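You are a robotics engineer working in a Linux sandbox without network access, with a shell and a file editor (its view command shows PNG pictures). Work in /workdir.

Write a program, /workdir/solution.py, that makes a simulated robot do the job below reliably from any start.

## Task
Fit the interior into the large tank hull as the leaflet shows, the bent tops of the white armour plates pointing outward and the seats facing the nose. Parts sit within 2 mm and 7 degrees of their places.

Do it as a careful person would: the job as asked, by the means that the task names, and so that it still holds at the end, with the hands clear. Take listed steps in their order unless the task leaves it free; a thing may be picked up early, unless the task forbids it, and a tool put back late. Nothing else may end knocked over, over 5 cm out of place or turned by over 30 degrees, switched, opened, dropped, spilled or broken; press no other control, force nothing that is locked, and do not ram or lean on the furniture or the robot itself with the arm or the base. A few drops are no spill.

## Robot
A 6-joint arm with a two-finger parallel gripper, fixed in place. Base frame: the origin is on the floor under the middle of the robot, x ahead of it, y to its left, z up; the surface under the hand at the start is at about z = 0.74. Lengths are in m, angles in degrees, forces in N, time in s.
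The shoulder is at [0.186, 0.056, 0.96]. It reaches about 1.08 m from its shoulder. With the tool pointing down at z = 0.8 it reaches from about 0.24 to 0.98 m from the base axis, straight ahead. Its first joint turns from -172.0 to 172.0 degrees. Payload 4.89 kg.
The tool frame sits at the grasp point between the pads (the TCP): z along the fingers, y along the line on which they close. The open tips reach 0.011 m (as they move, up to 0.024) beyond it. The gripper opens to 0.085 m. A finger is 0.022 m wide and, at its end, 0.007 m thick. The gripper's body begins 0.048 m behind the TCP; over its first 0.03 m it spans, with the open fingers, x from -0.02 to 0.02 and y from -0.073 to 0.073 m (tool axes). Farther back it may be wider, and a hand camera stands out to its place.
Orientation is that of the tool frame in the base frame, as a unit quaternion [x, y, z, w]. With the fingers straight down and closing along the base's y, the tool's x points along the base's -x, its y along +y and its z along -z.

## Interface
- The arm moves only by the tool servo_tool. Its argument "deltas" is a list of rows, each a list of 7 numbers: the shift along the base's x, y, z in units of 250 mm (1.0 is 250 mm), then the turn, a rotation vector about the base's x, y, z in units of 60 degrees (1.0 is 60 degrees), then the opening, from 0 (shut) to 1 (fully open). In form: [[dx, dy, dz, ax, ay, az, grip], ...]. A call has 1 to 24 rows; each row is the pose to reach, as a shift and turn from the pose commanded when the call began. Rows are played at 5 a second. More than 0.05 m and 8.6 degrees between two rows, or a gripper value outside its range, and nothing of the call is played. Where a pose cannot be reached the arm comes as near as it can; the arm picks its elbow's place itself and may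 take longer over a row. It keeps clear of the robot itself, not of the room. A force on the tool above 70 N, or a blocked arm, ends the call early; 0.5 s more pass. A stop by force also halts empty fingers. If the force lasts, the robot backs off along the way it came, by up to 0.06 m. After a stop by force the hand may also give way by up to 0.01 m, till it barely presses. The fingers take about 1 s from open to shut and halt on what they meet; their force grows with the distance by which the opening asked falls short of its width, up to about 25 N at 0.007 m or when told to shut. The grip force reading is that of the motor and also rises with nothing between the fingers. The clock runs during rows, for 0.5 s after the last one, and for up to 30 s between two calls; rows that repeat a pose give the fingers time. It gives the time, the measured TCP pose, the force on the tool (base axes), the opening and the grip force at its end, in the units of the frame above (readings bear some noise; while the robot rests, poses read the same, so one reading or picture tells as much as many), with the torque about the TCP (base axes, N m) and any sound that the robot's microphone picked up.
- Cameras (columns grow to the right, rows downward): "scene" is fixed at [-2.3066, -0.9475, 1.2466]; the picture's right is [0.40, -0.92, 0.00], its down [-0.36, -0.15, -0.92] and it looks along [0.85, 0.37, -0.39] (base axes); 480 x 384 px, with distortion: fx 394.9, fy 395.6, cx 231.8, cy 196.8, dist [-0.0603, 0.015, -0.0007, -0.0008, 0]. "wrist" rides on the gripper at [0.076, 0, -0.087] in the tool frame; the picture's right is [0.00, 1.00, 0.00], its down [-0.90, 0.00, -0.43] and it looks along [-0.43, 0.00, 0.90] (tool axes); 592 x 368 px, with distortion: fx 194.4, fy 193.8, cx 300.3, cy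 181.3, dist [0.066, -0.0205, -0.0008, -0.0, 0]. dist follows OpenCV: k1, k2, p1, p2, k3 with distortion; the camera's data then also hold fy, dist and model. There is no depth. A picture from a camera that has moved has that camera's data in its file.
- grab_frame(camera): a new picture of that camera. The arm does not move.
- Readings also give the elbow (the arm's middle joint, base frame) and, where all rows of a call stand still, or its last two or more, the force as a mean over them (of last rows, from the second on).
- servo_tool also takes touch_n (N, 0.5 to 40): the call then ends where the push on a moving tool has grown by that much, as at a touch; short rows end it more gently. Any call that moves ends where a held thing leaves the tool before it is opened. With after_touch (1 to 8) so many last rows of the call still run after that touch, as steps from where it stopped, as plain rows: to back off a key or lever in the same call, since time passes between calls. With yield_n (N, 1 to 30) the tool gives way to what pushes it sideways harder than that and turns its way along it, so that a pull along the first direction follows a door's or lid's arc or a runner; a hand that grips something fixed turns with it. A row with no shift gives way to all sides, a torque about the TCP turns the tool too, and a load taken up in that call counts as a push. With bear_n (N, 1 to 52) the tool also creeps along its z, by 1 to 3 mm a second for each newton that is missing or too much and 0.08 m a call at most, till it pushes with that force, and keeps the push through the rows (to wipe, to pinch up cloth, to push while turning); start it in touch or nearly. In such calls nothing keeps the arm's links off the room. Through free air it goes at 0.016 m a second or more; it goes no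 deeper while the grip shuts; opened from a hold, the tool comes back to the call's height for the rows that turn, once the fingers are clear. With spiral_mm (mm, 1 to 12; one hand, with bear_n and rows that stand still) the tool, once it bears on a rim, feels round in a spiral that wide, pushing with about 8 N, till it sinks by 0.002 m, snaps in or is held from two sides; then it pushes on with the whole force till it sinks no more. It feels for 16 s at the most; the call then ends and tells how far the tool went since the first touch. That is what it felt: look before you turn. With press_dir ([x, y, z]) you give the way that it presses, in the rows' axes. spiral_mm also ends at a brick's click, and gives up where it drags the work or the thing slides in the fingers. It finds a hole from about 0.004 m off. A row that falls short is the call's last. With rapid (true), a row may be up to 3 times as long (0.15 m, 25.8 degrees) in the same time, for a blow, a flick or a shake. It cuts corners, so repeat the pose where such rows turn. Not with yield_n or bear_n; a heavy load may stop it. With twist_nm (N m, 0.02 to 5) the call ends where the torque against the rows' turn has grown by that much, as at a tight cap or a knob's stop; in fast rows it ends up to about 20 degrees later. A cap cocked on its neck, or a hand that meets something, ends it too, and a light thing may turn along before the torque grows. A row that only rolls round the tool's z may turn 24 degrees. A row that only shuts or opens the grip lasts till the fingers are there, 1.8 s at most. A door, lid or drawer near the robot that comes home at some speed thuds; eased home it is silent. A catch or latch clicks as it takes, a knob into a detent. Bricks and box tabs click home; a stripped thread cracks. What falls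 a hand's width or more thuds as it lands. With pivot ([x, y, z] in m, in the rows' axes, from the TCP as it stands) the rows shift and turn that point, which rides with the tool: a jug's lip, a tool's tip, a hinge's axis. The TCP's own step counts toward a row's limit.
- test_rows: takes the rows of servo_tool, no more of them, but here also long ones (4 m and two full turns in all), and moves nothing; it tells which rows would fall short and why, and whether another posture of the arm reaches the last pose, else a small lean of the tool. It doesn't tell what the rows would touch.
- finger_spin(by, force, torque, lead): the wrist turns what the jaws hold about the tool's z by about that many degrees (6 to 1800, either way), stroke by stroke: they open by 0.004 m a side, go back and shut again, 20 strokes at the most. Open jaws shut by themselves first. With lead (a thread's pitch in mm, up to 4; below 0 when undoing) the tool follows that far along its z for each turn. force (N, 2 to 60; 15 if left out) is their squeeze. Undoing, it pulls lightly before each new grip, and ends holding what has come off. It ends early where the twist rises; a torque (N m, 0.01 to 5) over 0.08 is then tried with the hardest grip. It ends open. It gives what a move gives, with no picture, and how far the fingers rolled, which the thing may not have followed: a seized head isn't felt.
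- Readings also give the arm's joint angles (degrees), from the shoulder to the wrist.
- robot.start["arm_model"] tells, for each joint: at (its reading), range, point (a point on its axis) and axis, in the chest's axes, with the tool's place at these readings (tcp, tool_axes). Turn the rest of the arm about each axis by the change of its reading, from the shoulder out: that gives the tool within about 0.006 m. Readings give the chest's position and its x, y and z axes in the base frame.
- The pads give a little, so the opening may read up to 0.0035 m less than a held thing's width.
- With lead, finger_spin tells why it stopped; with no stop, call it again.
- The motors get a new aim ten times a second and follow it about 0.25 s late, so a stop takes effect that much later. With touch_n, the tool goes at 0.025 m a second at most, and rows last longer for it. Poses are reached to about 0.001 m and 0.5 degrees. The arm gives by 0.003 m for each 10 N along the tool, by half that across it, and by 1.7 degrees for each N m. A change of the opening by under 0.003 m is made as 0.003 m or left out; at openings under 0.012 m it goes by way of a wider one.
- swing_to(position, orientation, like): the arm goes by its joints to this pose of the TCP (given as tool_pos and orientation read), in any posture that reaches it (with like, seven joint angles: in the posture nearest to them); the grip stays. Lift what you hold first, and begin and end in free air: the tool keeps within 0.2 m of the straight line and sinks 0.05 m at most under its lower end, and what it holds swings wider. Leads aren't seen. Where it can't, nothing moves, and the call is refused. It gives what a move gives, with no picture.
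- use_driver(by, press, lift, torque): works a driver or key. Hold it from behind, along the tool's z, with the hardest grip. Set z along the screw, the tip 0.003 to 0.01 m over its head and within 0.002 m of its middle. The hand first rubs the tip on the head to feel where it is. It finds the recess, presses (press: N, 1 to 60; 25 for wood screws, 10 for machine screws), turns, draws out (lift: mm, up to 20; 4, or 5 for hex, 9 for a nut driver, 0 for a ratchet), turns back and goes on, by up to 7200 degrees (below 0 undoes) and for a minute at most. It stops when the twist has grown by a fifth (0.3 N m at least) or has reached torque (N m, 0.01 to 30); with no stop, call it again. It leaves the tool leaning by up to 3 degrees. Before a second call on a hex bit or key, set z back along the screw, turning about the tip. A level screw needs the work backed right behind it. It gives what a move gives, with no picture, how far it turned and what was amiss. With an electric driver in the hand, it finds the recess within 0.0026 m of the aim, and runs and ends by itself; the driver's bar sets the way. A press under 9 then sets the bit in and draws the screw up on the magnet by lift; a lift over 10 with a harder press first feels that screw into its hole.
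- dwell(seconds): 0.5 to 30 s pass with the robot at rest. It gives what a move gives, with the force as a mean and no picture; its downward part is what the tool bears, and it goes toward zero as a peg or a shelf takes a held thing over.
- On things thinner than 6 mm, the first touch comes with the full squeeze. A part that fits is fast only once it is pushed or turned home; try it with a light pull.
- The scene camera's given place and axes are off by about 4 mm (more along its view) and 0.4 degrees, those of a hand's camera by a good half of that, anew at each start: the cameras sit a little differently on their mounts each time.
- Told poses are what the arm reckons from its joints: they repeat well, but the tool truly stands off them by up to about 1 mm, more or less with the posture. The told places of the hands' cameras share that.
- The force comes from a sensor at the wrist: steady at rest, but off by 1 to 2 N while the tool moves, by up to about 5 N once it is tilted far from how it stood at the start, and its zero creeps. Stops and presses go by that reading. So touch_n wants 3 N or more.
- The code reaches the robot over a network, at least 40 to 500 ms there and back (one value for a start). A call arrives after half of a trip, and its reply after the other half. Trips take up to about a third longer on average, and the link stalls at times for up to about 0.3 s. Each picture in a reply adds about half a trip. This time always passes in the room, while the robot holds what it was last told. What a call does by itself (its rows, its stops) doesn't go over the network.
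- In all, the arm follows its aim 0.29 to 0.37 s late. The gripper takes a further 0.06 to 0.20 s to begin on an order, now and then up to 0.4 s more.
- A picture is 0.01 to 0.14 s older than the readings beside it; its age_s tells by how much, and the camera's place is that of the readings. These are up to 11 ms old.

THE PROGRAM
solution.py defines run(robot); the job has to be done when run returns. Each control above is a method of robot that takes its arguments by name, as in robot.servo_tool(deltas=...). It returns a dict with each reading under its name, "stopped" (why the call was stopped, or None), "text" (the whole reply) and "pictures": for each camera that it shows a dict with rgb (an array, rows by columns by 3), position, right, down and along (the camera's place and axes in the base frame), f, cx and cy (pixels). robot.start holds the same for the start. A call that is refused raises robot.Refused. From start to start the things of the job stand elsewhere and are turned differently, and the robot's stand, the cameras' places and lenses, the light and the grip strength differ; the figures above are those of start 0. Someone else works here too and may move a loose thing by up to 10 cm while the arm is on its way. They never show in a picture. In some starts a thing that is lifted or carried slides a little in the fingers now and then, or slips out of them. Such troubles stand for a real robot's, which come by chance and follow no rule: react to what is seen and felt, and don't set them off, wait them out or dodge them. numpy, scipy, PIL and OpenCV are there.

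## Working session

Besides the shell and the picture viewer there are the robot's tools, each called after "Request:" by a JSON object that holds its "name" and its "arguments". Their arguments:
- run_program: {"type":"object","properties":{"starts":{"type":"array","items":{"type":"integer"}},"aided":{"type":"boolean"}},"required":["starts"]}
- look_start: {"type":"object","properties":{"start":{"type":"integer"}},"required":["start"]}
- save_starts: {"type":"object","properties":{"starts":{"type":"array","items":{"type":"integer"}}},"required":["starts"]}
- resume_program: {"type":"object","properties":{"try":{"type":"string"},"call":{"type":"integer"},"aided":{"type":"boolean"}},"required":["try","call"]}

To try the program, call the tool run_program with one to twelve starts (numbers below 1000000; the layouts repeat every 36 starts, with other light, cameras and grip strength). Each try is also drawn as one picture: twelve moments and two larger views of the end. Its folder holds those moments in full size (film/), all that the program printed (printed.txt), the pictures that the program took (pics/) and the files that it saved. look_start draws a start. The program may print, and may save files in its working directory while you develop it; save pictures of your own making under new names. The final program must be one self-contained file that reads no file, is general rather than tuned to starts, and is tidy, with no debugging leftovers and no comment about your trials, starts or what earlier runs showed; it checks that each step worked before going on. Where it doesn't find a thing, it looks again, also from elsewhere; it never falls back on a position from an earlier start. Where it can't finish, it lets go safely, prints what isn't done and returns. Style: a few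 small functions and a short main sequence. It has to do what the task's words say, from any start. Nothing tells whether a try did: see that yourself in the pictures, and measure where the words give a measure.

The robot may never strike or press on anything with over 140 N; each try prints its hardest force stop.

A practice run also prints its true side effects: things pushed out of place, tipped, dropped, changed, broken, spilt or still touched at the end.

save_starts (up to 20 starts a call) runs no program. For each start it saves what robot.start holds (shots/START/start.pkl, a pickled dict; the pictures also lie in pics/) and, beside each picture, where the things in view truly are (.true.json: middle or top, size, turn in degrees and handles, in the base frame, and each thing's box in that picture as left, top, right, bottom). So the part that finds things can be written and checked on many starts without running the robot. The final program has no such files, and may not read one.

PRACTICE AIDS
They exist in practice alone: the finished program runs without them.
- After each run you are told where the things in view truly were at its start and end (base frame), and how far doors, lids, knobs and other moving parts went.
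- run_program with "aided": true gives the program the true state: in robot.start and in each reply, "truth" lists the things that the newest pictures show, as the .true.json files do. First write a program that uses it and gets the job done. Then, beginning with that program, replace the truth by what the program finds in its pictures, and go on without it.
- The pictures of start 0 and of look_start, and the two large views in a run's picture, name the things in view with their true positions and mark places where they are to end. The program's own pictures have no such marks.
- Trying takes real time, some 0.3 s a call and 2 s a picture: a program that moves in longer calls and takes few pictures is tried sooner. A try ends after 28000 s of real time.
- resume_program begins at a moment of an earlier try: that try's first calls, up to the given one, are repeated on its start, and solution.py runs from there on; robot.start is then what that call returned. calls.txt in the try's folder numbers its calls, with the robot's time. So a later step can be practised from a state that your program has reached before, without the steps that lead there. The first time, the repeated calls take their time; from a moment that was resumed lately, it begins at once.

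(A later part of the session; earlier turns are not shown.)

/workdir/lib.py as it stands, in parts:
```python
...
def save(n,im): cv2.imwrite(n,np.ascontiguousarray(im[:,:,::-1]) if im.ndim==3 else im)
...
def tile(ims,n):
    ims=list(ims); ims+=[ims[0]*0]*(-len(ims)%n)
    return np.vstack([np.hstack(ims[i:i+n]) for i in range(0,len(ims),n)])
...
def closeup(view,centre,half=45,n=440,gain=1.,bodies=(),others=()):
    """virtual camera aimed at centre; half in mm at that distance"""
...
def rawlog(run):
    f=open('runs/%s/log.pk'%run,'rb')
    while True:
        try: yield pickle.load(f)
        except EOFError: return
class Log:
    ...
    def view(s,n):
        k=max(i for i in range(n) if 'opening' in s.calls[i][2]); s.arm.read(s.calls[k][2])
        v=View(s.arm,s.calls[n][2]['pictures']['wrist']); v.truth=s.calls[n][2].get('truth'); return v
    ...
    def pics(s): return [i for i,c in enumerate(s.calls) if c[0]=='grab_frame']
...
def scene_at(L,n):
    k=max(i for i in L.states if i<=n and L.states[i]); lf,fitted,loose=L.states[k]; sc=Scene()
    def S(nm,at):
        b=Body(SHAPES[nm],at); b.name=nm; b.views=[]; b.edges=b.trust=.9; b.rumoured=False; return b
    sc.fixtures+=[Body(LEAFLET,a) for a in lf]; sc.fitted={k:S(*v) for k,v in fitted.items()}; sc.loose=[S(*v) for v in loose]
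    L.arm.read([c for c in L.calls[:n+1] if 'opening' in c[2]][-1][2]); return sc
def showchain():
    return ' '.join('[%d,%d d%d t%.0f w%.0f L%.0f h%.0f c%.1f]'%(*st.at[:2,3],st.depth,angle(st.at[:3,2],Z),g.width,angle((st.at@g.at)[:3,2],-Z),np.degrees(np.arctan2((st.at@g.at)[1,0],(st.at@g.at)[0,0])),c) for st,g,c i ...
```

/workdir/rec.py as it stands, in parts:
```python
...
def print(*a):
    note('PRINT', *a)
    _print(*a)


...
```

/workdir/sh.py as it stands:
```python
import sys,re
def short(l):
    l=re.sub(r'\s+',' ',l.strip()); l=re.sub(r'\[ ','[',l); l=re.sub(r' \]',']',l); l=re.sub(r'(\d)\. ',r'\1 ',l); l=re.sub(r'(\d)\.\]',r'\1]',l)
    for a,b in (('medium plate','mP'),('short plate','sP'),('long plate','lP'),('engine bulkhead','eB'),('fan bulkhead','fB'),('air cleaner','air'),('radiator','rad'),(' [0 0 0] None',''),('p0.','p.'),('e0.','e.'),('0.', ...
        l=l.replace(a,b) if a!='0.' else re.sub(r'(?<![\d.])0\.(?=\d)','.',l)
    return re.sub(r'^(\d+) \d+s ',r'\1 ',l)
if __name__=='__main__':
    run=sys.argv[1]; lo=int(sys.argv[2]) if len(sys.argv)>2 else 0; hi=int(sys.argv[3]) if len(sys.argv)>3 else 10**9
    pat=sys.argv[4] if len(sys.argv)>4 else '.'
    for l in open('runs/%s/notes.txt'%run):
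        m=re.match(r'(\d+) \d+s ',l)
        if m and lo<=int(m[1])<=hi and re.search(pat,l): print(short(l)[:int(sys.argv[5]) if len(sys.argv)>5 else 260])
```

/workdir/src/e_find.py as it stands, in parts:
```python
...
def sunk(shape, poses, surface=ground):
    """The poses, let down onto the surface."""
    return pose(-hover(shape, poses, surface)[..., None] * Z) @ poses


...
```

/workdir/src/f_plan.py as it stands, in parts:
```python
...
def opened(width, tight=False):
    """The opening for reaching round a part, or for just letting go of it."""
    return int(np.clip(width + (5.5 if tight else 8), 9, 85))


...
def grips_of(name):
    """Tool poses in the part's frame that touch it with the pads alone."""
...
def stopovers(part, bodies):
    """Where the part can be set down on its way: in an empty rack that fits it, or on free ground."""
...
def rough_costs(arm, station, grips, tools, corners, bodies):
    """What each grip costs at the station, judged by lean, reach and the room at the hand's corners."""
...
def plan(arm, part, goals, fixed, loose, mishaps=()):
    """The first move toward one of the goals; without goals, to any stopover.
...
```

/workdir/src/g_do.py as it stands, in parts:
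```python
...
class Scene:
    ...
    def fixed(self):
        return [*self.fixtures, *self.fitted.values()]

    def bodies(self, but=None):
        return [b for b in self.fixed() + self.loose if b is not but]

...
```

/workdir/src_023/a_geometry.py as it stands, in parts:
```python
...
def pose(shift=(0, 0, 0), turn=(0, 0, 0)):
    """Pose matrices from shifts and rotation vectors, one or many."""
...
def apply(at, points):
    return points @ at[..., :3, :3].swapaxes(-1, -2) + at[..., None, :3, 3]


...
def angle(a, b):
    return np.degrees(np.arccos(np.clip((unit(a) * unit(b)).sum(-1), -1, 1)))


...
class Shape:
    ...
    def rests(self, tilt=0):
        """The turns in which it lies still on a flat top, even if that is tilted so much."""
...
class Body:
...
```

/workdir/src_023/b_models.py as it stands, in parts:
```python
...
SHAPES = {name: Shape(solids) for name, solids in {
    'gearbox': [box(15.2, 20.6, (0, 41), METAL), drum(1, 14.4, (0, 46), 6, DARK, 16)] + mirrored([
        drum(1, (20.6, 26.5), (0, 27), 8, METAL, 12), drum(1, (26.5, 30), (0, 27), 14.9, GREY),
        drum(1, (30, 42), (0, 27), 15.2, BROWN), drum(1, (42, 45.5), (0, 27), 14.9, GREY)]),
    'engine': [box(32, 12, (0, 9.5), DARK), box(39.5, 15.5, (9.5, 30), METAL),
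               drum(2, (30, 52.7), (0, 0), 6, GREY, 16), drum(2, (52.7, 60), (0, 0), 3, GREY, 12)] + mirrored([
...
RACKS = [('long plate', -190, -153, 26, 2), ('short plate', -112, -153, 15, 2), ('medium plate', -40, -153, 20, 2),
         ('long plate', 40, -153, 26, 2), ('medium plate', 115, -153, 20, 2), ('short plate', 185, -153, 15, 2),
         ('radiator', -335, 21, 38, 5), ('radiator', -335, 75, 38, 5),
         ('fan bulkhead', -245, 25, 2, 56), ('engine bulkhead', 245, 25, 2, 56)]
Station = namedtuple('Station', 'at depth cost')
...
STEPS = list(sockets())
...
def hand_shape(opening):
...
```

```bash
cd /workdir && python3 - <<'E'
from lib import *
L=Log('025_start144')
for n in range(46,54):
    c=L.calls[n]; r=c[2]
    print(n,c[0],{k:(np.round(np.array(v)[:,[0,1,2,6]],3).tolist() if k=='deltas' else v) for k,v in c[1].items()},r.get('tool_pos'),r.get('force'),r.get('opening'),r.get('stopped'),[l for l in r['text'].split('\n') if ':' not in l[:16] and 'joints allow' not in l])
L=Log('025_start169')
for n in range(133,136):
    c=L.calls[n]; r=c[2]
    print(n,c[0],np.array(c[1]['deltas'])[-1,6]*85,r.get('tool_pos'),r.get('force'),r.get('opening'),r.get('grip_force'),[l for l in r['text'].split('\n') if ':' not in l[:16] and 'joints allow' not in l])
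E
```

```text
46 servo_tool {'deltas': [[0.001, -0.001, -0.032, 0.494], [0.001, -0.001, -0.058, 0.494], [0.001, -0.002, -0.125, 0.494], [0.001, -0.002, -0.178, 0.494]], 'touch_n': 4} [0.5986, -0.1099, 0.7915] [0.0, -0.4, 0.3] 0.0424 None []
47 servo_tool {'deltas': [[0.0, 0.0, 0.0, 0.427]]} [0.5986, -0.1099, 0.7915] [0.1, -0.2, 0.3] 0.0364 None []
48 servo_tool {'deltas': [[0.0, 0.0, 0.0, 0.362]]} [0.5986, -0.1099, 0.7916] [0.1, -0.4, 0.1] 0.034 None []
49 servo_tool {'deltas': [[0.0, -0.0, 0.004, 0.362], [0.0, -0.0, 0.008, 0.362], [0.0, -0.0, 0.048, 0.362], [0.0, -0.0, 0.08, 0.362]], 'touch_n': 12} [0.5983, -0.1095, 0.813] [0.0, 0.1, 2.7] 0.0348 stopped in row 4: the force on the tool passed its limit at 70 N (the readings are from after the stop); the commanded pose is now the measured one ['stopped in row 4: the force on the tool passed its limit at 70 N (the readings are from after the stop); the commanded pose is now the measured one']
50 servo_tool {'deltas': [[0.0, 0.0, -0.005, 0.362], [0.0, 0.0, -0.016, 0.362], [0.0, 0.0, -0.027, 0.362], [0.0, 0.0, -0.038, 0.362], [0.0, 0.0, -0.049, 0.362], [0.0, 0.0, -0.06, 0.362], [0.0, 0.0, -0.07, 0.362], [0.0, 0.0, -0.081, 0.362], [0.0, 0.0, -0.086, 0.362]], 'touch_n': 4} [0.5982, -0.1096, 0.8134] [0.1, -0.1, 1.1] 0.0308 stopped in row 3: the force on the tool changed by as much as was asked; the commanded pose now lies on the row's line, as far along as the tool got ["stopped in row 3: the force on the tool changed by as much as was asked; the commanded pose now lies on the row's line, as far along as the tool got"]
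51 servo_tool {'deltas': [[0.0, 0.0, 0.0, 0.459]]} [0.5982, -0.1095, 0.8134] [0.2, -0.2, -0.5] 0.0388 None []
52 servo_tool {'deltas': [[-0.0, 0.0, 0.013, 0.459], [-0.0, 0.0, 0.038, 0.459], [-0.0, 0.0, 0.048, 0.459], [-0.0, 0.0, 0.071, 0.459], [-0.0, 0.0, 0.116, 0.459], [-0.0, 0.0, 0.162, 0.459], [-0.0, 0.0, 0.18, 0.459]]} [0.5981, -0.1097, 0.8583] [0.1, -0.2, -0.9] 0.0388 None []
53 servo_tool {'deltas': [[0.0, 0.0, 0.0, 0.459], [0.0, 0.0, 0.0, 0.459], [-0.024, 0.045, 0.016, 0.459], [-0.071, 0.134, 0.047, 0.459], [-0.119, 0.223, 0.079, 0.459], [-0.137, 0.258, 0.092, 0.459], [-0.137, 0.258, 0.092, 0.459], [-0.137, 0.258, 0.092, 0.459]]} [0.5638, -0.0454, 0.8815] [0.6, -0.8, -0.8] 0.0388 None []
133 servo_tool 85.0 [0.7656, -0.1189, 0.7677] [0.4, -0.2, -0.5] 0.0848 0.0 []
134 servo_tool 82.3 [0.7655, -0.1187, 0.7677] [0.1, -0.2, -0.4] 0.0848 0.0 []
135 servo_tool 85.0 [0.7655, -0.1187, 0.7677] [0.4, 0.1, -0.4] 0.0848 0.1 []
```

```bash
cd /workdir && python3 - <<'E'
from lib import *
for d in sorted(glob.glob('runs/02[0-9]*')):
    n=-1
    if not os.path.exists(d+'/log.pk'): continue
    for l in rawlog(d[5:]):
        if l[0]=='note': continue
        n+=1
        s=l[2].get('stopped') or ''
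        if s and 'as much as was asked' not in s: print(d,n,s[:110],l[2].get('opening'),l[2].get('force'))
E
```

```text
runs/020_start108 9 stopped in row 18: the force on the tool passed its limit at 70 N (the readings are from after the stop); the  0.0851 [-2.3, -2.1, -0.3]
runs/020_start108 18 stopped in row 3: the force on the tool passed its limit at 75 N (the readings are from after the stop); the c 0.0851 [-2.4, -4.0, 1.8]
runs/020_start109 391 stopped in row 7: the held thing left the tool; the commanded pose is now the measured one 0.0226 [0.0, 0.6, -0.5]
runs/023_start103 71 stopped in row 5: the held thing left the tool; the commanded pose is now the measured one 0.0432 [0.3, 0.2, -0.5]
runs/023_start108 717 stopped in row 12: the held thing left the tool; the commanded pose is now the measured one 0.0364 [0.3, -0.9, -0.6]
runs/023_start110 50 stopped in row 5: the held thing left the tool; the commanded pose is now the measured one 0.0304 [-0.1, 0.6, -0.3]
runs/023_start110 84 stopped in row 4: the held thing left the tool; the commanded pose is now the measured one 0.0416 [-0.2, 0.1, 0.5]
runs/023_start110 306 stopped in row 1: the held thing left the tool; the commanded pose is now the measured one 0.0 [-0.5, 0.5, -0.5]
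runs/023_start110 515 stopped in row 7: the held thing left the tool; the commanded pose is now the measured one 0.0268 [-1.2, 1.1, -1.2]
runs/023_start125 577 stopped in row 18: the held thing left the tool; the commanded pose is now the measured one 0.0528 [0.3, -0.9, -0.8]
runs/025_start144 49 stopped in row 4: the force on the tool passed its limit at 70 N (the readings are from after the stop); the c 0.0348 [0.0, 0.1, 2.7]
runs/025_start145 293 stopped in row 4: the held thing left the tool; the commanded pose is now the measured one 0.0 [0.7, -0.3, -0.9]
runs/025_start149 72 stopped in row 14: the held thing left the tool; the commanded pose is now the measured one 0.0424 [-0.1, 0.8, 0.6]
runs/025_start149 382 stopped in row 5: the held thing left the tool; the commanded pose is now the measured one 0.0531 [-0.5, 0.1, -0.2]
runs/025_start157 274 stopped in row 5: the held thing left the tool; the commanded pose is now the measured one 0.0 [0.1, -0.5, -1.1]
runs/025_start168 240 stopped in row 9: the held thing left the tool; the commanded pose is now the measured one 0.0221 [0.0, -0.9, -1.3]
```

```bash
cd /workdir && python3 sh.py 025_start168 0 900 'check|again|nearby|found|plan|pinched|PRINT' 220 | grep -n -B3 -A14 'stopped' | cut -c1-230 | head -40; echo; python3 sh.py 025_start157 0 900 'check|again|nearby|before|plan|pinched|PRINT|STOP' 220 | grep -A22 -B3 -m1 'STOPPED' | cut -c1-230
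```

```text
25-228 check <seat [122 21 50] t0 p.68 e.76> -> <seat [121.9 20.9 50] t0 p1.15 e.59S> <seat [121.9 20.9 50] t0 p1.15 e.59S>
26-232 check <seat [434.6 107.9 5.4] t89 p.50 e.76> -> <seat [434.6 107.8 5.4] t90 p.52 e.77> <seat [434.6 107.8 5.4] t90 p.52 e.77>
27-232 plan <seat [434.6 107.8 5.4] t90 p.52 e.77> [414,98 d0 w26 L22 h24 c2.4] [381,-150 d0 w26 L22 h180 c2.4] [381,-150 d0 w7 L57 h0 c4.3] [122,-21 d5 w7 L34 h-90 c5.0] n5 [0 0 2] None
28:242 PRINT the arm was stopped on its way
29-246 check <seat [360.4 -147.3 13.4] t91 p.52 e.77> -> <seat [360.2 -147.3 14] t89 p-.53 e.10> <seat [365.3 -127 7.5] t125 p.82 e.72>
30-246 PRINT no way was found to take the seat
31-250 check <seat [365.3 -127 7.5] t125 p.82 e.72> -> <seat [365.5 -127.2 8.1] t124 p.89 e.70> <seat [365.9 -127.7 7.8] t126 p.91 e.75>
32-250 PRINT no way was found to take the seat
33-254 check <seat [365.9 -127.7 7.8] t126 p.91 e.75> -> <seat [365.5 -127.3 7.8] t127 p.88 e.78> <seat [365.3 -127 7.7] t125 p.88 e.77>
34-254 PRINT no way was found to take the seat
35-258 check <seat [365.3 -127 7.7] t125 p.88 e.77> -> <seat [365.1 -126.9 7.9] t125 p.91 e.75> <seat [365.1 -126.9 7.9] t125 p.91 e.75>
36-258 PRINT no way was found to take the seat
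37-262 check <seat [365.1 -126.9 7.9] t125 p.91 e.75> -> <seat [365.5 -126.8 8.4] t125 p.85 e.72> <seat [365.5 -126.8 8.5] t125 p.86 e.72>
38-262 PRINT no way was found to take the seat
39-266 check <seat [365.5 -126.8 8.5] t125 p.86 e.72> -> <seat [365.3 -127 8.1] t125 p.85 e.72> <seat [365.3 -127 8.1] t125 p.85 e.73>
40-266 PRINT no way was found to take the seat
41-270 check <seat [365.3 -127 8.1] t125 p.85 e.73> -> <seat [365.6 -127.3 7.6] t124 p.89 e.73> <seat [365.6 -127.3 7.7] t124 p.89 e.73>
42-270 PRINT no way was found to take the seat

266 check <eB [244.8 24.9 27.5] t0 p.56 e.75S> -> <eB [244.7 25.5 27] t0 p.61 e.95S> <eB [244.7 25.5 27] t0 p.61 e.95S>
266 plan <eB [244.7 25.5 27] t0 p.61 e.95S> [244,25 d0 w4 L11 h90 c1.7] [-6,0 d8 w4 L11 h-90 c2.1] n23 [0 0 2] None
269 before <eB [244.7 25.5 27] t0 p.61 e.95S> <eB [244.7 25.5 27] t0 p.59 e.95S> <eB [244.7 25.5 27] t0 p.44 e1.00>
274 STOPPED stopped in row 5: the held thing left the tool; the commanded pose is now the measured one []
276 PRINT the arm was stopped on its way
280 check <eB [241.7 24.7 37.3] t1 p.61 e.95S> -> <eB [241.3 25.2 38.6] t2 p-.79 e.19> <eB [283.6 43.6 7.6] t96 p.84 e.85>
280 plan <eB [283.6 43.6 7.6] t96 p.84 e.85> [258,35 d0 w54 L48 h102 c6.8] [245,-2 d10 w54 L45 h180 c7.1] [245,-2 d10 w4 L0 h90 c2.1] [245,52 d10 w4 L0 h-90 c2.1] [245,52 d10 w4 L56 h90 c4.7] [-6,0 d8 w4 L34 h-90 c4.3] n
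282 before <eB [283.6 43.6 7.6] t96 p.84 e.85> <eB [283.7 43.7 7.6] t96 p.83 e.83> <eB [283.8 43.8 7.6] t96 p.82 e.84>
299 check <eB [245 25 56] t90 p.84 e.85> -> <eB [251.1 25.6 55.8] t90 p.77 e.79S> <eB [251.1 25.6 55.8] t90 p.77 e.79S>
299 plan <eB [251.1 25.6 55.8] t90 p.77 e.79S> [251,-1 d0 w4 L13 h89 c1.7] [-480,-73 d0 w4 L11 h-90 c1.5] [-480,-73 d0 w4 L56 h90 c3.4] [-6,0 d8 w4 L34 h-90 c4.3] n6 [0 0 2] None
301 before <eB [251.1 25.6 55.8] t90 p.77 e.79S> <eB [251.1 25.6 55.8] t90 p.72 e.76S> <eB [251.1 25.6 55.8] t90 p.03 e.89>
301 PRINT the eB is not where it was
305 check <eB [251.1 25.6 55.8] t90 p.77 e.79S> -> <eB [250.9 25.6 55.8] t90 p.76 e.80S> <eB [250.9 25.6 55.8] t90 p.76 e.80S>
305 plan <eB [250.9 25.6 55.8] t90 p.76 e.80S> [250,-1 d0 w4 L13 h89 c2.4] [-357,-70 d0 w4 L11 h-0 c1.8] [-357,-70 d0 w4 L56 h180 c3.4] [-6,0 d8 w4 L34 h-90 c4.3] n6 [0 0 2] None
307 before <eB [250.9 25.6 55.8] t90 p.76 e.80S> <eB [251.1 25.6 55.8] t90 p.71 e.78S> <eB [251 25.6 55.8] t90 p-.04 e.77>
307 PRINT the eB is not where it was
311 check <eB [250.9 25.6 55.8] t90 p.76 e.80S> -> <eB [251 25.6 55.7] t90 p.77 e.77S> <eB [251 25.6 55.7] t90 p.77 e.77S>
311 plan <eB [251 25.6 55.7] t90 p.77 e.77S> [250,-1 d0 w4 L13 h89 c2.1] [-507,-100 d0 w4 L11 h-0 c2.0] [-507,-100 d0 w4 L56 h180 c3.4] [-6,0 d8 w4 L34 h-90 c4.3] n6 [0 0 2] None
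313 before <eB [251 25.6 55.7] t90 p.77 e.77S> <eB [251.3 25.6 55.7] t90 p.76 e.72S> <eB [251.2 25.6 55.7] t90 p.16 e.92>
315 pinched 4 7.30
317 PRINT the eB was not gripped well
322 check <eB [251 25.6 55.7] t90 p.77 e.77S> -> <eB [250.9 25.7 55.8] t90 p.75 e.87S> <eB [250.9 25.7 55.8] t90 p.75 e.87S>
322 plan <eB [250.9 25.7 55.8] t90 p.75 e.87S> [250,-1 d0 w54 L5 h-0 c2.1] [-349,-50 d0 w54 L11 h-135 c2.1] [-349,-50 d0 w4 L56 h135 c3.4] [-6,0 d8 w4 L34 h-90 c4.3] n9 [0 0 2] None
325 before <eB [250.9 25.7 55.8] t90 p.75 e.87S> <eB [250.9 25.7 55.9] t90 p.75 e.86S> <eB [250.8 25.7 55.9] t90 p.74 e.86>
341 check <eB [-330 -70 56] t90 p.75 e.87S> -> <eB [-329.8 -69.5 56.2] t90 p-.25 e.15> <eB [-307.5 -18.2 9] t94 p.84 e.95>
341 plan <eB [-307.5 -18.2 9] t94 p.84 e.95> [-329,-2 d0 w54 L51 h48 c7.3] [245,-2 d10 w54 L45 h180 c7.1] [245,-2 d10 w54 L0 h180 c2.1] [245,52 d10 w54 L0 h-0 c2.1] [245,52 d10 w4 L56 h90 c4.7] [-6,0 d8 w4 L34 h-90 c4.3]
```

```bash
cd /workdir && python3 sh.py 025_start157 341 900 'check|again|nearby|before|plan|pinched|PRINT|STOP|landed|hand|found' 200; python3 sh.py 025_start157 282 299 . 200;  python3 sh.py 025_start157 325 341 . 200
```

```text
341 check <eB [-330 -70 56] t90 p.75 e.87S> -> <eB [-329.8 -69.5 56.2] t90 p-.25 e.15> <eB [-307.5 -18.2 9] t94 p.84 e.95>
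341 plan <eB [-307.5 -18.2 9] t94 p.84 e.95> [-329,-2 d0 w54 L51 h48 c7.3] [245,-2 d10 w54 L45 h180 c7.1] [245,-2 d10 w54 L0 h180 c2.1] [245,52 d10 w54 L0 h-0 c2.1] [245,52 d10 w4 L56 h90 c4.7] [-6,0 
344 before <eB [-307.5 -18.2 9] t94 p.84 e.95> <eB [-307.4 -18.3 9] t94 p.87 e.93> <eB [-307.2 -18.5 9] t94 p.84 e.89>
351 in hand <eB [244.1 26 125.4] t90 p.38 e.75> <eB [244.5 26 124.2] t90 p.35 e.89> [.6 .1 1.2] -.71 53.90
354 landed [0 0] [-.2 -.2 2.1] [2.1 -.2 -.5]
361 check <eB [245 25 56] t90 p.84 e.95> -> <eB [245.4 24.6 56] t90 p.76 e.80S> <eB [245.4 24.6 56] t90 p.76 e.80S>
361 plan <eB [245.4 24.6 56] t90 p.76 e.80S> [245,-2 d0 w4 L0 h-90 c2.5] [-507,-100 d0 w4 L0 h180 c1.6] [-507,-100 d0 w4 L56 h180 c3.4] [-6,0 d8 w4 L34 h-90 c4.3] n13 [0 0 2] None
364 before <eB [245.4 24.6 56] t90 p.76 e.80S> <eB [245.3 24.6 56] t90 p.76 e.74S> <eB [245.1 24.6 56] t90 p.27 e.76>
371 in hand <eB [-480.1 -99.9 118.5] t90 p-.13 e.78> <eB [-479 -99.9 119.1] t88 p-.11 e.85> [-1.2 .2 -.6] -1.61 4.00
374 landed [0 0] [0 .4 .3] [.1 -.1 0]
381 check <eB [-480 -100 48] t90 p.76 e.80S> -> <eB [-480 -99.4 48.1] t90 p-.40 e.89> <eB [-455.1 -114.4 52.6] t89 p-.51 e.17>
409 found <lP [-190 -160.5 27.3] t7 p.66 e.91S> <lP [39.9 -145.6 27.1] t7 p.62 e.90S> <fB [-242.1 25 26.9] t8 p.71 e.85S> <mP [242.1 -180.8 6.3] t90 p.80 e.82> <mP [-94.3 -204.2 4.3] t97 p.73 e.78> <s
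437 found <lP [-190 -160.5 27.5] t7 p.65 e.93S> <lP [40 -145.6 27.3] t7 p.59 e.91S> <fB [-242.1 24.9 27.1] t7 p.79 e.88S> <mP [241.8 -180.9 6.4] t90 p.79 e.84> <mP [-94.3 -204.1 4.5] t96 p.72 e.86> <s
465 found <lP [-189.9 -160.6 27.4] t7 p.66 e.92S> <lP [40 -145.6 27.3] t7 p.65 e.93S> <fB [-242.2 25 26.8] t7 p.73 e.88S> <mP [242 -180.8 6.6] t90 p.80 e.83> <mP [-94.2 -204.1 4.7] t96 p.69 e.82> <sP 
465 PRINT no eB was found
493 found <lP [-189.9 -160.7 27.2] t7 p.69 e.92S> <lP [40 -145.6 27.2] t7 p.64 e.95S> <fB [-242.2 25 26.9] t7 p.73 e.85S> <mP [242 -180.9 6.6] t90 p.80 e.84> <mP [-94.2 -204.2 4.6] t96 p.71 e.76> <sP 
521 found <lP [-190 -160.6 27.1] t7 p.63 e.90S> <lP [40 -145.8 27.3] t7 p.62 e.95S> <fB [-242.1 25 27] t7 p.73 e.85S> <mP [241.9 -180.9 6.7] t90 p.80 e.83> <mP [-94.1 -204.3 4.4] t96 p.72 e.77> <sP [1
549 found <lP [-190 -160.6 27.3] t7 p.66 e.93S> <lP [40 -145.6 27.2] t7 p.65 e.89S> <fB [-242.1 24.9 26.8] t7 p.74 e.90S> <mP [242 -180.9 6.4] t90 p.80 e.86> <mP [-94.3 -204.2 4.2] t96 p.71 e.80> <sP 
549 PRINT no eB was found
577 found <lP [-190 -160.5 27.2] t7 p.68 e.92S> <lP [40 -145.7 27.3] t7 p.62 e.90S> <fB [-242 25.1 27.1] t7 p.74 e.83S> <mP [242.2 -181 6.4] t90 p.81 e.78> <mP [-93.9 -204.3 5] t97 p.76 e.79> <sP [173
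605 found <lP [-189.7 -160.7 27.4] t7 p.63 e.93S> <lP [39.9 -145.6 27.4] t7 p.63 e.93S> <fB [-241.9 24.9 27] t8 p.72 e.83S> <mP [242 -180.9 6.6] t90 p.81 e.85> <mP [-94.2 -204.1 4.5] t96 p.71 e.75> <s
633 found <lP [-189.9 -160.4 27.1] t7 p.75 e.92S> <lP [40.1 -145.7 27.3] t7 p.63 e.95S> <fB [-242.1 24.8 27] t7 p.78 e.84S> <mP [242.1 -180.9 6.5] t90 p.81 e.85> <mP [-94 -204.2 4.4] t96 p.67 e.85> <s
633 PRINT no eB was found
661 found <lP [-189.9 -160.4 27.1] t7 p.70 e.94S> <lP [40 -145.7 27.6] t7 p.61 e.89S> <fB [-242.1 25 27] t7 p.74 e.84S> <mP [241.9 -180.8 6.8] t90 p.80 e.83> <mP [-94.1 -204.1 4.5] t96 p.71 e.81> <sP 
689 found <lP [-190 -160.4 27.3] t7 p.62 e.89S> <lP [40 -145.6 27.1] t7 p.66 e.94S> <fB [-242.2 25 26.7] t7 p.72 e.84S> <mP [242.2 -180.9 6.4] t90 p.81 e.88> <mP [-94.2 -204.2 4.6] t96 p.75 e.75> <sP 
717 found <lP [-189.9 -160.4 27.4] t7 p.65 e.92S> <lP [40 -145.6 27.2] t7 p.63 e.90S> <fB [-242 25.2 26.9] t7 p.73 e.86S> <mP [242.1 -180.9 6.2] t90 p.78 e.83> <mP [-94.3 -204.2 4.4] t96 p.72 e.84> <s
717 PRINT no eB was found
717 PRINT the eB could not be fitted
718 PRINT Not fitted: eB, fB, lP, mP, sP, lP, mP, sP
282 before <eB [283.6 43.6 7.6] t96 p.84 e.85> <eB [283.7 43.7 7.6] t96 p.83 e.83> <eB [283.8 43.8 7.6] t96 p.82 e.84>
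283 reached [-.5 .6 .4] [-.7 0 .2]
286 lifted True 54 53.90 [-.5 -.2 -.1]
289 in hand <eB [244.5 25.1 125.5] t90 p.33 e.65> <eB [245.5 24.8 124.3] t90 p.33 e.60> [.3 .3 1.6] -.06 53.90
290 hover [.7 .4 .4]
292 landed [0 0] [.2 .2 2] [1.6 -.3 -.9]
293 pushed [-.4 .6 1.2] [1.8 -1.3 2.2]
299 check <eB [245 25 56] t90 p.84 e.85> -> <eB [251.1 25.6 55.8] t90 p.77 e.79S> <eB [251.1 25.6 55.8] t90 p.77 e.79S>
299 plan <eB [251.1 25.6 55.8] t90 p.77 e.79S> [251,-1 d0 w4 L13 h89 c1.7] [-480,-73 d0 w4 L11 h-90 c1.5] [-480,-73 d0 w4 L56 h90 c3.4] [-6,0 d8 w4 L34 h-90 c4.3] n6 [0 0 2] None
325 before <eB [250.9 25.7 55.8] t90 p.75 e.87S> <eB [250.9 25.7 55.9] t90 p.75 e.86S> <eB [250.8 25.7 55.9] t90 p.74 e.86>
326 reached [-.6 -.6 -.2] [-.2 0 -.6]
329 lifted True 54 53.90 [-.6 -.2 -1.9]
332 in hand <eB [-330.7 -69.8 126.2] t90 p.61 e.46> <eB [-330.9 -70 118.4] t90 p.74 e.89> [-.8 .1 7.9] 1.21 53.90
333 hover [.2 -.1 .1]
335 landed [0 0] [.4 .2 -.7] [-.6 .1 .6]
341 check <eB [-330 -70 56] t90 p.75 e.87S> -> <eB [-329.8 -69.5 56.2] t90 p-.25 e.15> <eB [-307.5 -18.2 9] t94 p.84 e.95>
341 plan <eB [-307.5 -18.2 9] t94 p.84 e.95> [-329,-2 d0 w54 L51 h48 c7.3] [245,-2 d10 w54 L45 h180 c7.1] [245,-2 d10 w54 L0 h180 c2.1] [245,52 d10 w54 L0 h-0 c2.1] [245,52 d10 w4 L56 h90 c4.7] [-6,0 
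```

View /workdir/runs/025_start157/film.png

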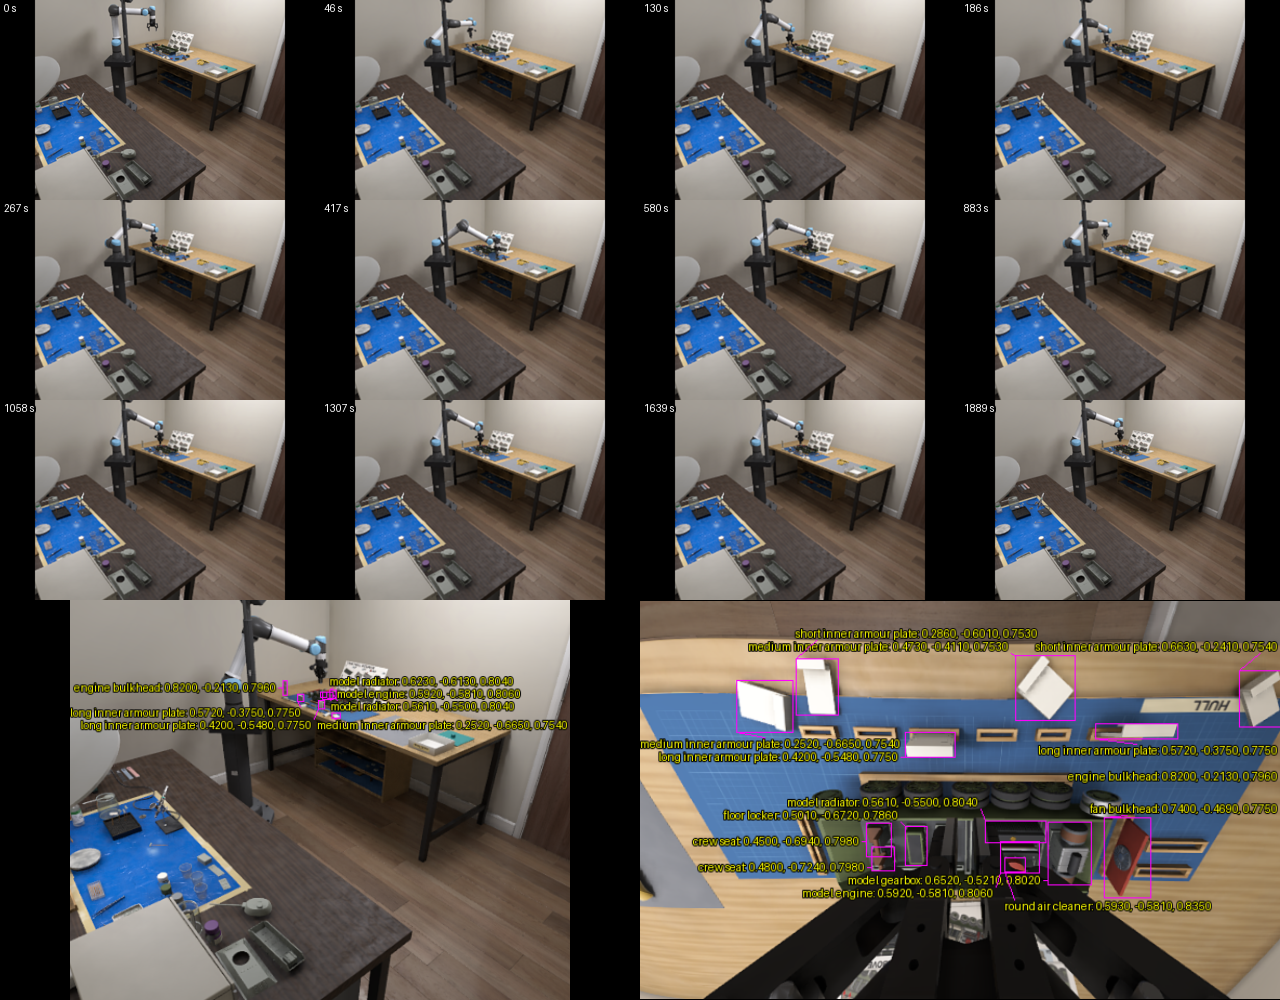

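```bash
cd /workdir && cat > t.py <<'E'
from lib import *
L=Log('025_start157'); ps=[p for p in L.pics() if 375<p<=381]; ims=[]
for p in ps[-2:]: ims.append(closeup(L.view(p),(-480,-100,48),70,400))
L=Log('025_start168'); ps=[p for p in L.pics() if 246<p<=250]; sc=scene_at(L,251); s=[b for b in sc.loose if b.name=='seat'][0]
for p in ps[-2:]: ims.append(closeup(L.view(p),s.middle,45,400,bodies=[s]))
save('v/a.png',tile(ims,4))
print(s.at); print([r[2,:3] for r in SHAPES['seat'].rests()]); print([r[2,:3] for r in SHAPES['seat'].rests(12)])
arm=L.arm; goals=[g for k,(nm,g) in enumerate(STEPS) if nm=='seat' and k not in sc.fitted][0]
grips=grips_of('seat'); tools=np.array([g.at for g in grips]); corners = np.float32([apply(g.at, np.resize(hand_shape(opened(g.width, True)).corners, (96, 3))) for g in grips])
st=[Station(s.at,0,0),*goals,*stopovers(s,sc.bodies(but=s))]
cost=np.array([rough_costs(arm,x,grips,tools,corners,sc.fixed()) for x in st]); print(cost.shape,np.isfinite(cost).sum(1))
E
python3 t.py
```

```text
[[  -0.42    0.71    0.57  353.29]
 [   0.42    0.71   -0.57 -115.14]
 [  -0.81    0.     -0.59   20.71]
 [   0.      0.      0.      1.  ]]
[array([-0.,  0.,  1.]), array([-1., -0.,  0.]), array([ 1., -0.,  0.]), array([-0.  , -1.  , -0.01]), array([-0.  ,  1.  , -0.01]), array([-0.8, -0. , -0.6])]
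[array([-0.,  0.,  1.]), array([ 1., -0.,  0.]), array([-0.  , -1.  , -0.01]), array([-0.  ,  1.  , -0.01]), array([-0.8, -0. , -0.6])]
(162, 5658) [ 664 1260 1177  946 1092 1076 1157  947 1112 1068  284  133  212  300  292  126  210  300  353  524  503  213  328  535  498  194  318  535  498  217  355  524  503
  200  621  252  437  691  623  259  406  642 1034  919 1034 1042 1024  889 1028 1041  223   96  224  299  224  101  224  300  352  524  401  164  387  535  336  154
  389  535  346  154  332  524  385  164  481  189  473  686  463  209  455  642 1224 1408 1094 1387 1188 1414 1122 1391  310  300  154  280  310  300  153  278  268
  495  545  518  257  482  545  531  288  484  545  529  268  501  545  518  689  655  334  609  696  669  352  611 1158 1395 1046 1387 1158 1400 1048 1380  310  300
  135  282  310  300  136  286  235  490  544  520  239  503  545  531  245  503  537  530  235  490  545  520  675  668  286  615  669  666  290  596]
```

View /workdir/v/a.png

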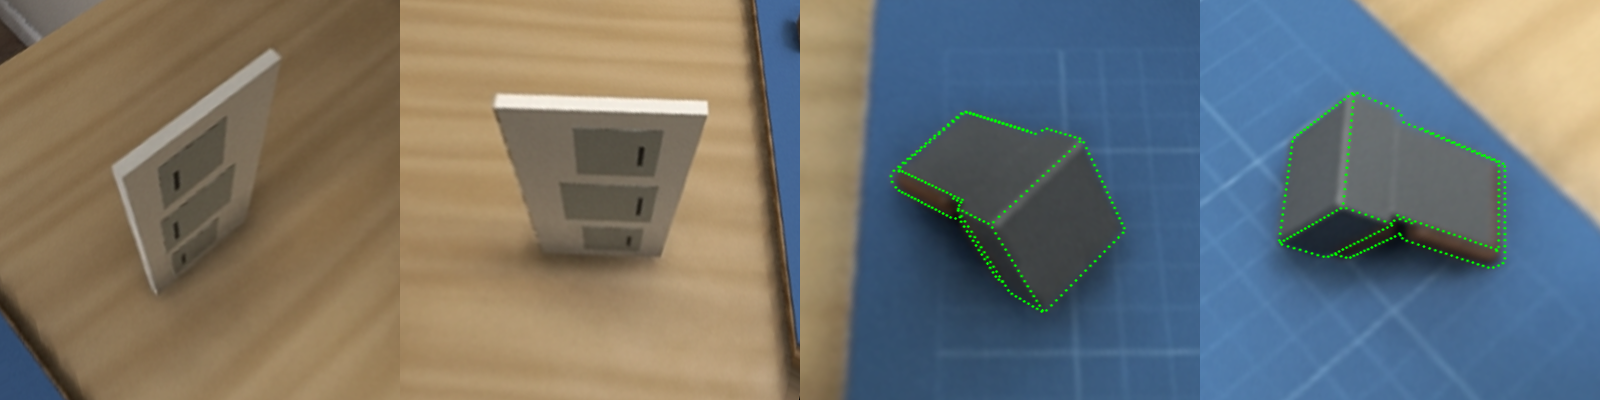

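```bash
cd /workdir && cat > tr.py <<'E'
from lib import *
L=Log('025_start168'); arm=L.arm; sc0=scene_at(L,251); del L
def S(nm,at):
    b=Body(SHAPES[nm],at); b.name=nm; return b
seen=set(); half=int(sys.argv[1]); only=sys.argv[2:] 
names=list(dict.fromkeys(n for n,_ in STEPS))
for k,(name,goals) in enumerate(STEPS):
    if name in seen or names.index(name)%2!=half or (only and name not in only): continue
    seen.add(name); shape=SHAPES[name]
    fixed=sc0.fixtures+[S(n,g[0].at) for n,g in STEPS[:k]]
    loose=[S(n,pose((x,y,0))) for n,x,y,*_ in RACKS if n!=name and n in [s[0] for s in STEPS[k:]]]
    firm=[r[2,:3] for r in shape.rests(12)]
    for rest in shape.rests():
        at=sunk(shape,pose((-320,-100,0),37*Z)@rest@pose(-shape.middle)); t=time.time()
        tag='%s %s%s'%(name,np.round(rest[2,:3],1)+0,'F'*int(angle(np.array(firm),rest[2,:3]).min()<10) if firm else '')
        try: s=plan(arm,S(name,at),goals,fixed,loose); print(tag,'%.0fs'%(time.time()-t),showchain(),flush=True)
        except Trouble as e: print(tag,'%.0fs'%(time.time()-t),'NO WAY',flush=True)
E
(python3 tr.py 0 > o1.txt 2>&1 &) ; timeout 560 python3 tr.py 1 > o2.txt 2>&1; sleep 5; cat o1.txt o2.txt | cut -c1-260
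```

```text
gearbox [0. 0. 1.]F 5s [-320,-100 d0 t0 w34 L0 h-53 c1.5] [-143,0 d5 t0 w34 L0 h-90 c1.5] n2
gearbox [-1.  0.  0.]F 4s [-340,-115 d0 t90 w52 L34 h-53 c4.3] [-486,-100 d0 t90 w52 L56 h-90 c4.1] [-486,-100 d0 t90 w34 L56 h180 c3.2] [-143,0 d5 t0 w34 L34 h-90 c3.9] n5
gearbox [1. 0. 0.]F 3s [-299,-84 d0 t90 w52 L34 h-53 c4.3] [-460,-126 d0 t90 w52 L56 h-180 c4.1] [-460,-126 d0 t90 w34 L56 h-90 c3.2] [-143,0 d5 t0 w34 L34 h-90 c3.9] n4
gearbox [ 0. -1.  0.]F 3s [-304,-120 d0 t90 w34 L56 h-53 c3.2] [-143,0 d5 t0 w34 L34 h-90 c3.9] n2
gearbox [0. 1. 0.]F 3s [-335,-79 d0 t90 w34 L45 h127 c2.5] [-143,0 d5 t0 w34 L45 h-90 c5.2] n2
gearbox [-0.6  0.  -0.8] 3s NO WAY
air cleaner [0. 0. 1.]F 3s [-320,-100 d0 t0 w34 L0 h-143 c1.9] [-58,0 d7 t0 w34 L0 h-90 c1.9] n2
air cleaner [-1.   0.1  0.1] 3s [-325,-103 d0 t84 w34 L29 h35 c3.3] [-58,0 d7 t0 w34 L56 h90 c4.8] n3
air cleaner [1.  0.1 0.1] 3s [-315,-95 d0 t84 w34 L29 h-141 c3.3] [-58,0 d7 t0 w34 L56 h90 c4.8] n2
air cleaner [ 0.1 -1.   0.1] 3s [-315,-104 d0 t84 w34 L29 h129 c3.3] [-58,0 d7 t0 w34 L56 h90 c4.8] n3
air cleaner [-0.1  1.   0.1] 3s [-324,-95 d0 t84 w34 L29 h-51 c3.3] [-58,0 d7 t0 w34 L56 h90 c4.8] n2
air cleaner [ 0.  0. -1.]F 2s NO WAY
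locker [0. 0. 1.]F 4s [-320,-100 d0 t0 w22 L0 h-53 c1.8] [28,0 d5 t0 w22 L0 h-90 c2.0] n2
locker [-1.  0.  0.]F 4s [-328,-106 d0 t89 w56 L44 h-143 c3.0] [-340,-150 d0 t0 w56 L45 h180 c5.1] [-340,-150 d0 t0 w22 L0 h-90 c1.8] [28,0 d5 t0 w22 L0 h-90 c2.0] n6
locker [1. 0. 0.]F 4s [-311,-93 d0 t89 w56 L33 h-143 c4.1] [-340,-150 d0 t0 w56 L56 h-135 c3.7] [-340,-150 d0 t0 w22 L0 h-45 c1.8] [28,0 d5 t0 w22 L0 h-90 c2.0] n5
locker [ 0. -1.  0.]F 5s [-313,-108 d0 t90 w22 L56 h-53 c3.5] [28,0 d5 t0 w22 L34 h90 c5.8] n34
locker [0. 1. 0.]F 6s [-326,-91 d0 t90 w22 L34 h-53 c3.5] [-340,-150 d0 t0 w22 L56 h-90 c3.3] [-340,-150 d0 t0 w22 L0 h-90 c1.8] [28,0 d5 t0 w22 L0 h-90 c2.0] n50
locker [ 0.  0. -1.]F 8s [-320,-100 d0 t180 w22 L56 h-53 c3.4] [312,-142 d0 t90 w22 L34 h135 c3.6] [312,-142 d0 t90 w22 L56 h135 c3.5] [28,0 d5 t0 w22 L34 h90 c5.8] n146
engine bulkhead [0. 0. 1.] 5s [-320,-100 d0 t0 w4 L0 h-53 c1.8] [-6,0 d8 t0 w4 L0 h-90 c1.9] n8
engine bulkhead [-1.  0.  0.]F 3s [-341,-116 d0 t90 w54 L34 h127 c6.5] [245,52 d10 t90 w54 L56 h0 c6.4] [245,52 d10 t90 w4 L56 h90 c4.7] [-6,0 d8 t0 w4 L34 h90 c4.1] n7
engine bulkhead [1. 0. 0.]F 2s [-298,-83 d0 t90 w54 L34 h-53 c6.5] [245,52 d10 t90 w54 L56 h0 c6.4] [245,52 d10 t90 w4 L56 h90 c4.7] [-6,0 d8 t0 w4 L34 h-90 c4.1] n7
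engine bulkhead [ 0. -1.  0.] 5s [-303,-121 d0 t90 w4 L56 h-53 c3.4] [-6,0 d8 t0 w4 L34 h-90 c4.1] n5
engine bulkhead [0. 1. 0.] 6s [-336,-78 d0 t90 w4 L34 h-53 c3.6] [-6,0 d8 t0 w4 L56 h90 c5.1] n20
engine bulkhead [ 0.  0. -1.] 4s [-320,-100 d0 t180 w4 L56 h-53 c3.4] [245,-2 d10 t90 w4 L34 h-90 c4.1] [245,-2 d10 t90 w4 L0 h90 c1.5] [245,52 d10 t90 w4 L0 h-90 c1.5] [245,52 d10 t90 w4 L56 h90 c4.7] [-6,0 d8 t0 w4 L34 h-90 c4.1] n9
long plate [0. 0. 1.] 8s [-317,-103 d0 t0 w13 L0 h-143 c1.7] [30,46 d8 t0 w13 L0 h180 c1.7] n2
long plate [-1.  0.  0.] 7s [-339,-120 d0 t90 w13 L56 h-143 c3.7] [30,46 d8 t0 w13 L34 h180 c4.4] n3
long plate [1. 0. 0.] 7s [-294,-86 d0 t90 w13 L45 h-143 c4.5] [30,46 d8 t0 w13 L45 h180 c3.7] n2
long plate [ 0.  -1.   0.2]F 5s [-302,-122 d0 t79 w52 L57 h-53 c3.6] [-245,25 d10 t0 w52 L23 h-0 c3.2] [-245,25 d10 t0 w13 L0 h-90 c1.7] [30,46 d8 t0 w13 L0 h180 c1.7] n4
long plate [0. 1. 0.]F 6s [-336,-77 d0 t90 w52 L34 h-53 c7.3] [40,-153 d10 t0 w52 L56 h-90 c5.4] [40,-153 d10 t0 w13 L0 h180 c1.7] [30,46 d8 t0 w13 L0 h180 c1.7] n16
engine [0. 0. 1.]F 2s [-320,-100 d0 t0 w46 L0 h-143 c1.6] [-58,0 d5 t0 w46 L0 h180 c1.6] n2
engine [-1.  0.  0.] 2s [-343,-118 d0 t90 w46 L56 h-143 c3.5] [-58,0 d5 t0 w46 L34 h180 c3.9] n3
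engine [1. 0. 0.] 2s [-296,-81 d0 t90 w46 L45 h-143 c4.4] [-58,0 d5 t0 w46 L45 h180 c3.4] n2
engine [ 0.  -1.   0.3]F 1s [-302,-122 d0 t73 w80 L51 h-53 c4.0] [-58,0 d5 t0 w80 L23 h-90 c3.9] n3
engine [0.  1.  0.3]F 1s [-337,-77 d0 t73 w80 L39 h127 c3.3] [-58,0 d5 t0 w80 L34 h90 c5.0] n2
engine [ 0.  0. -1.] 3s [-320,-100 d0 t180 w80 L45 h-53 c5.3] [320,-150 d0 t73 w80 L62 h135 c4.5] [320,-150 d0 t73 w80 L51 h-45 c4.0] [-58,0 d5 t0 w80 L23 h90 c3.9] n70
radiator [0. 0. 1.] 2s [-320,-100 d0 t0 w10 L0 h-143 c1.8] [-58,44 d7 t0 w10 L0 h180 c1.8] n2
radiator [-1.  0.  0.] 2s [-342,-116 d0 t90 w10 L45 h-143 c2.8] [-58,44 d7 t0 w10 L45 h180 c5.6] n7
radiator [1. 0. 0.] 2s [-297,-83 d0 t90 w10 L45 h-143 c4.7] [-58,44 d7 t0 w10 L45 h180 c3.7] n2
radiator [ 0. -1.  0.]F 1s [-303,-122 d0 t90 w76 L56 h-53 c4.9] [-58,44 d7 t0 w76 L34 h-90 c5.4] n2
radiator [0. 1. 0.]F 1s [-336,-77 d0 t90 w76 L34 h-53 c5.4] [-58,44 d7 t0 w76 L56 h90 c7.1] n6
radiator [ 0.  0. -1.] 2s [-320,-100 d0 t180 w76 L56 h-53 c4.7] [-460,-127 d0 t90 w76 L34 h-90 c5.1] [-460,-127 d0 t90 w76 L56 h-90 c4.9] [-58,44 d7 t0 w76 L34 h-90 c5.4] n6
seat [0. 0. 1.]F 4s [-320,-100 d0 t0 w26 L0 h-143 c1.8] [122,21 d5 t0 w26 L0 h180 c1.8] n2
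seat [-1.  0.  0.] 10s [-337,-113 d0 t90 w26 L45 h-143 c2.7] [-340,-150 d0 t0 w26 L45 h180 c4.6] [-340,-150 d0 t0 w26 L0 h180 c1.8] [122,21 d5 t0 w26 L0 h180 c1.8] n99
seat [1. 0. 0.]F 3s [-302,-86 d0 t90 w26 L45 h-143 c5.8] [122,21 d5 t0 w26 L45 h180 c4.4] n2
seat [ 0. -1.  0.]F 4s [-306,-117 d0 t90 w7 L57 h-53 c4.3] [122,21 d5 t0 w7 L34 h-90 c5.0] n2
seat [0. 1. 0.]F 4s [-333,-82 d0 t90 w7 L34 h-53 c4.6] [-340,-150 d0 t0 w7 L56 h-45 c4.3] [-340,-150 d0 t0 w26 L0 h-135 c1.8] [122,21 d5 t0 w26 L0 h180 c1.8] n4
seat [-0.8  0.  -0.6]F 3s NO WAY
fan bulkhead [0. 0. 1.] 5s [-320,-100 d0 t0 w4 L11 h-53 c2.2] [-112,0 d8 t0 w4 L11 h-90 c2.7] n6
fan bulkhead [-1.  0.  0.]F 5s [-341,-116 d0 t90 w54 L56 h-53 c5.1] [245,52 d10 t90 w54 L34 h-180 c5.3] [245,52 d10 t90 w4 L56 h90 c5.4] [-112,0 d8 t0 w4 L34 h-90 c5.5] n59
fan bulkhead [1. 0. 0.]F 6s [-298,-83 d0 t90 w54 L56 h-53 c5.1] [-245,52 d10 t90 w54 L34 h-0 c5.3] [-245,52 d10 t90 w4 L34 h-90 c5.0] [-112,0 d8 t0 w4 L56 h90 c6.3] n89
fan bulkhead [ 0. -1.  0.] 5s [-303,-121 d0 t90 w4 L56 h-53 c3.8] [-112,0 d8 t0 w4 L34 h-90 c4.8] n2
fan bulkhead [0. 1. 0.] 7s [-336,-78 d0 t90 w4 L34 h-53 c4.3] [-112,0 d8 t0 w4 L56 h90 c5.8] n56
fan bulkhead [ 0.  0. -1.] 8s [-320,-100 d0 t180 w9 L56 h-53 c3.5] [-245,-2 d10 t90 w9 L34 h-90 c4.0] [-245,-2 d10 t90 w4 L34 h-90 c3.6] [-112,0 d8 t0 w4 L56 h-90 c8.6] n121
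medium plate [0. 0. 1.] 8s [-317,-103 d0 t0 w13 L0 h-143 c1.7] [83,46 d8 t0 w13 L0 h180 c1.7] n2
medium plate [-1.  0.  0.] 7s [-339,-120 d0 t90 w13 L45 h-143 c2.9] [83,46 d8 t0 w13 L45 h180 c5.6] n7
medium plate [1. 0. 0.] 7s [-294,-86 d0 t90 w13 L45 h-143 c4.5] [83,46 d8 t0 w13 L45 h180 c3.7] n2
medium plate [ 0.  -1.   0.2]F 6s [-302,-122 d0 t79 w40 L57 h-53 c3.6] [-245,25 d10 t0 w40 L23 h-0 c3.2] [-245,25 d10 t0 w13 L0 h-90 c1.7] [83,46 d8 t0 w13 L0 h180 c1.7] n4
medium plate [0. 1. 0.]F 6s [-336,-77 d0 t90 w40 L34 h-53 c8.3] [115,-153 d10 t0 w40 L56 h-90 c5.9] [115,-153 d10 t0 w13 L0 h180 c1.7] [83,46 d8 t0 w13 L0 h180 c1.7] n13
medium plate [ 0.  0. -1.] 8s [-322,-96 d0 t180 w40 L56 h-53 c4.4] [-360,-170 d0 t79 w40 L45 h-135 c6.0] [-360,-170 d0 t79 w40 L57 h-135 c3.6] [-245,25 d10 t0 w40 L23 h-0 c3.2] [-245,25 d10 t0 w13 L0 h-90 c1.7] [83,46 d8 t0 w13 L0 h180 c1.7] n12
```

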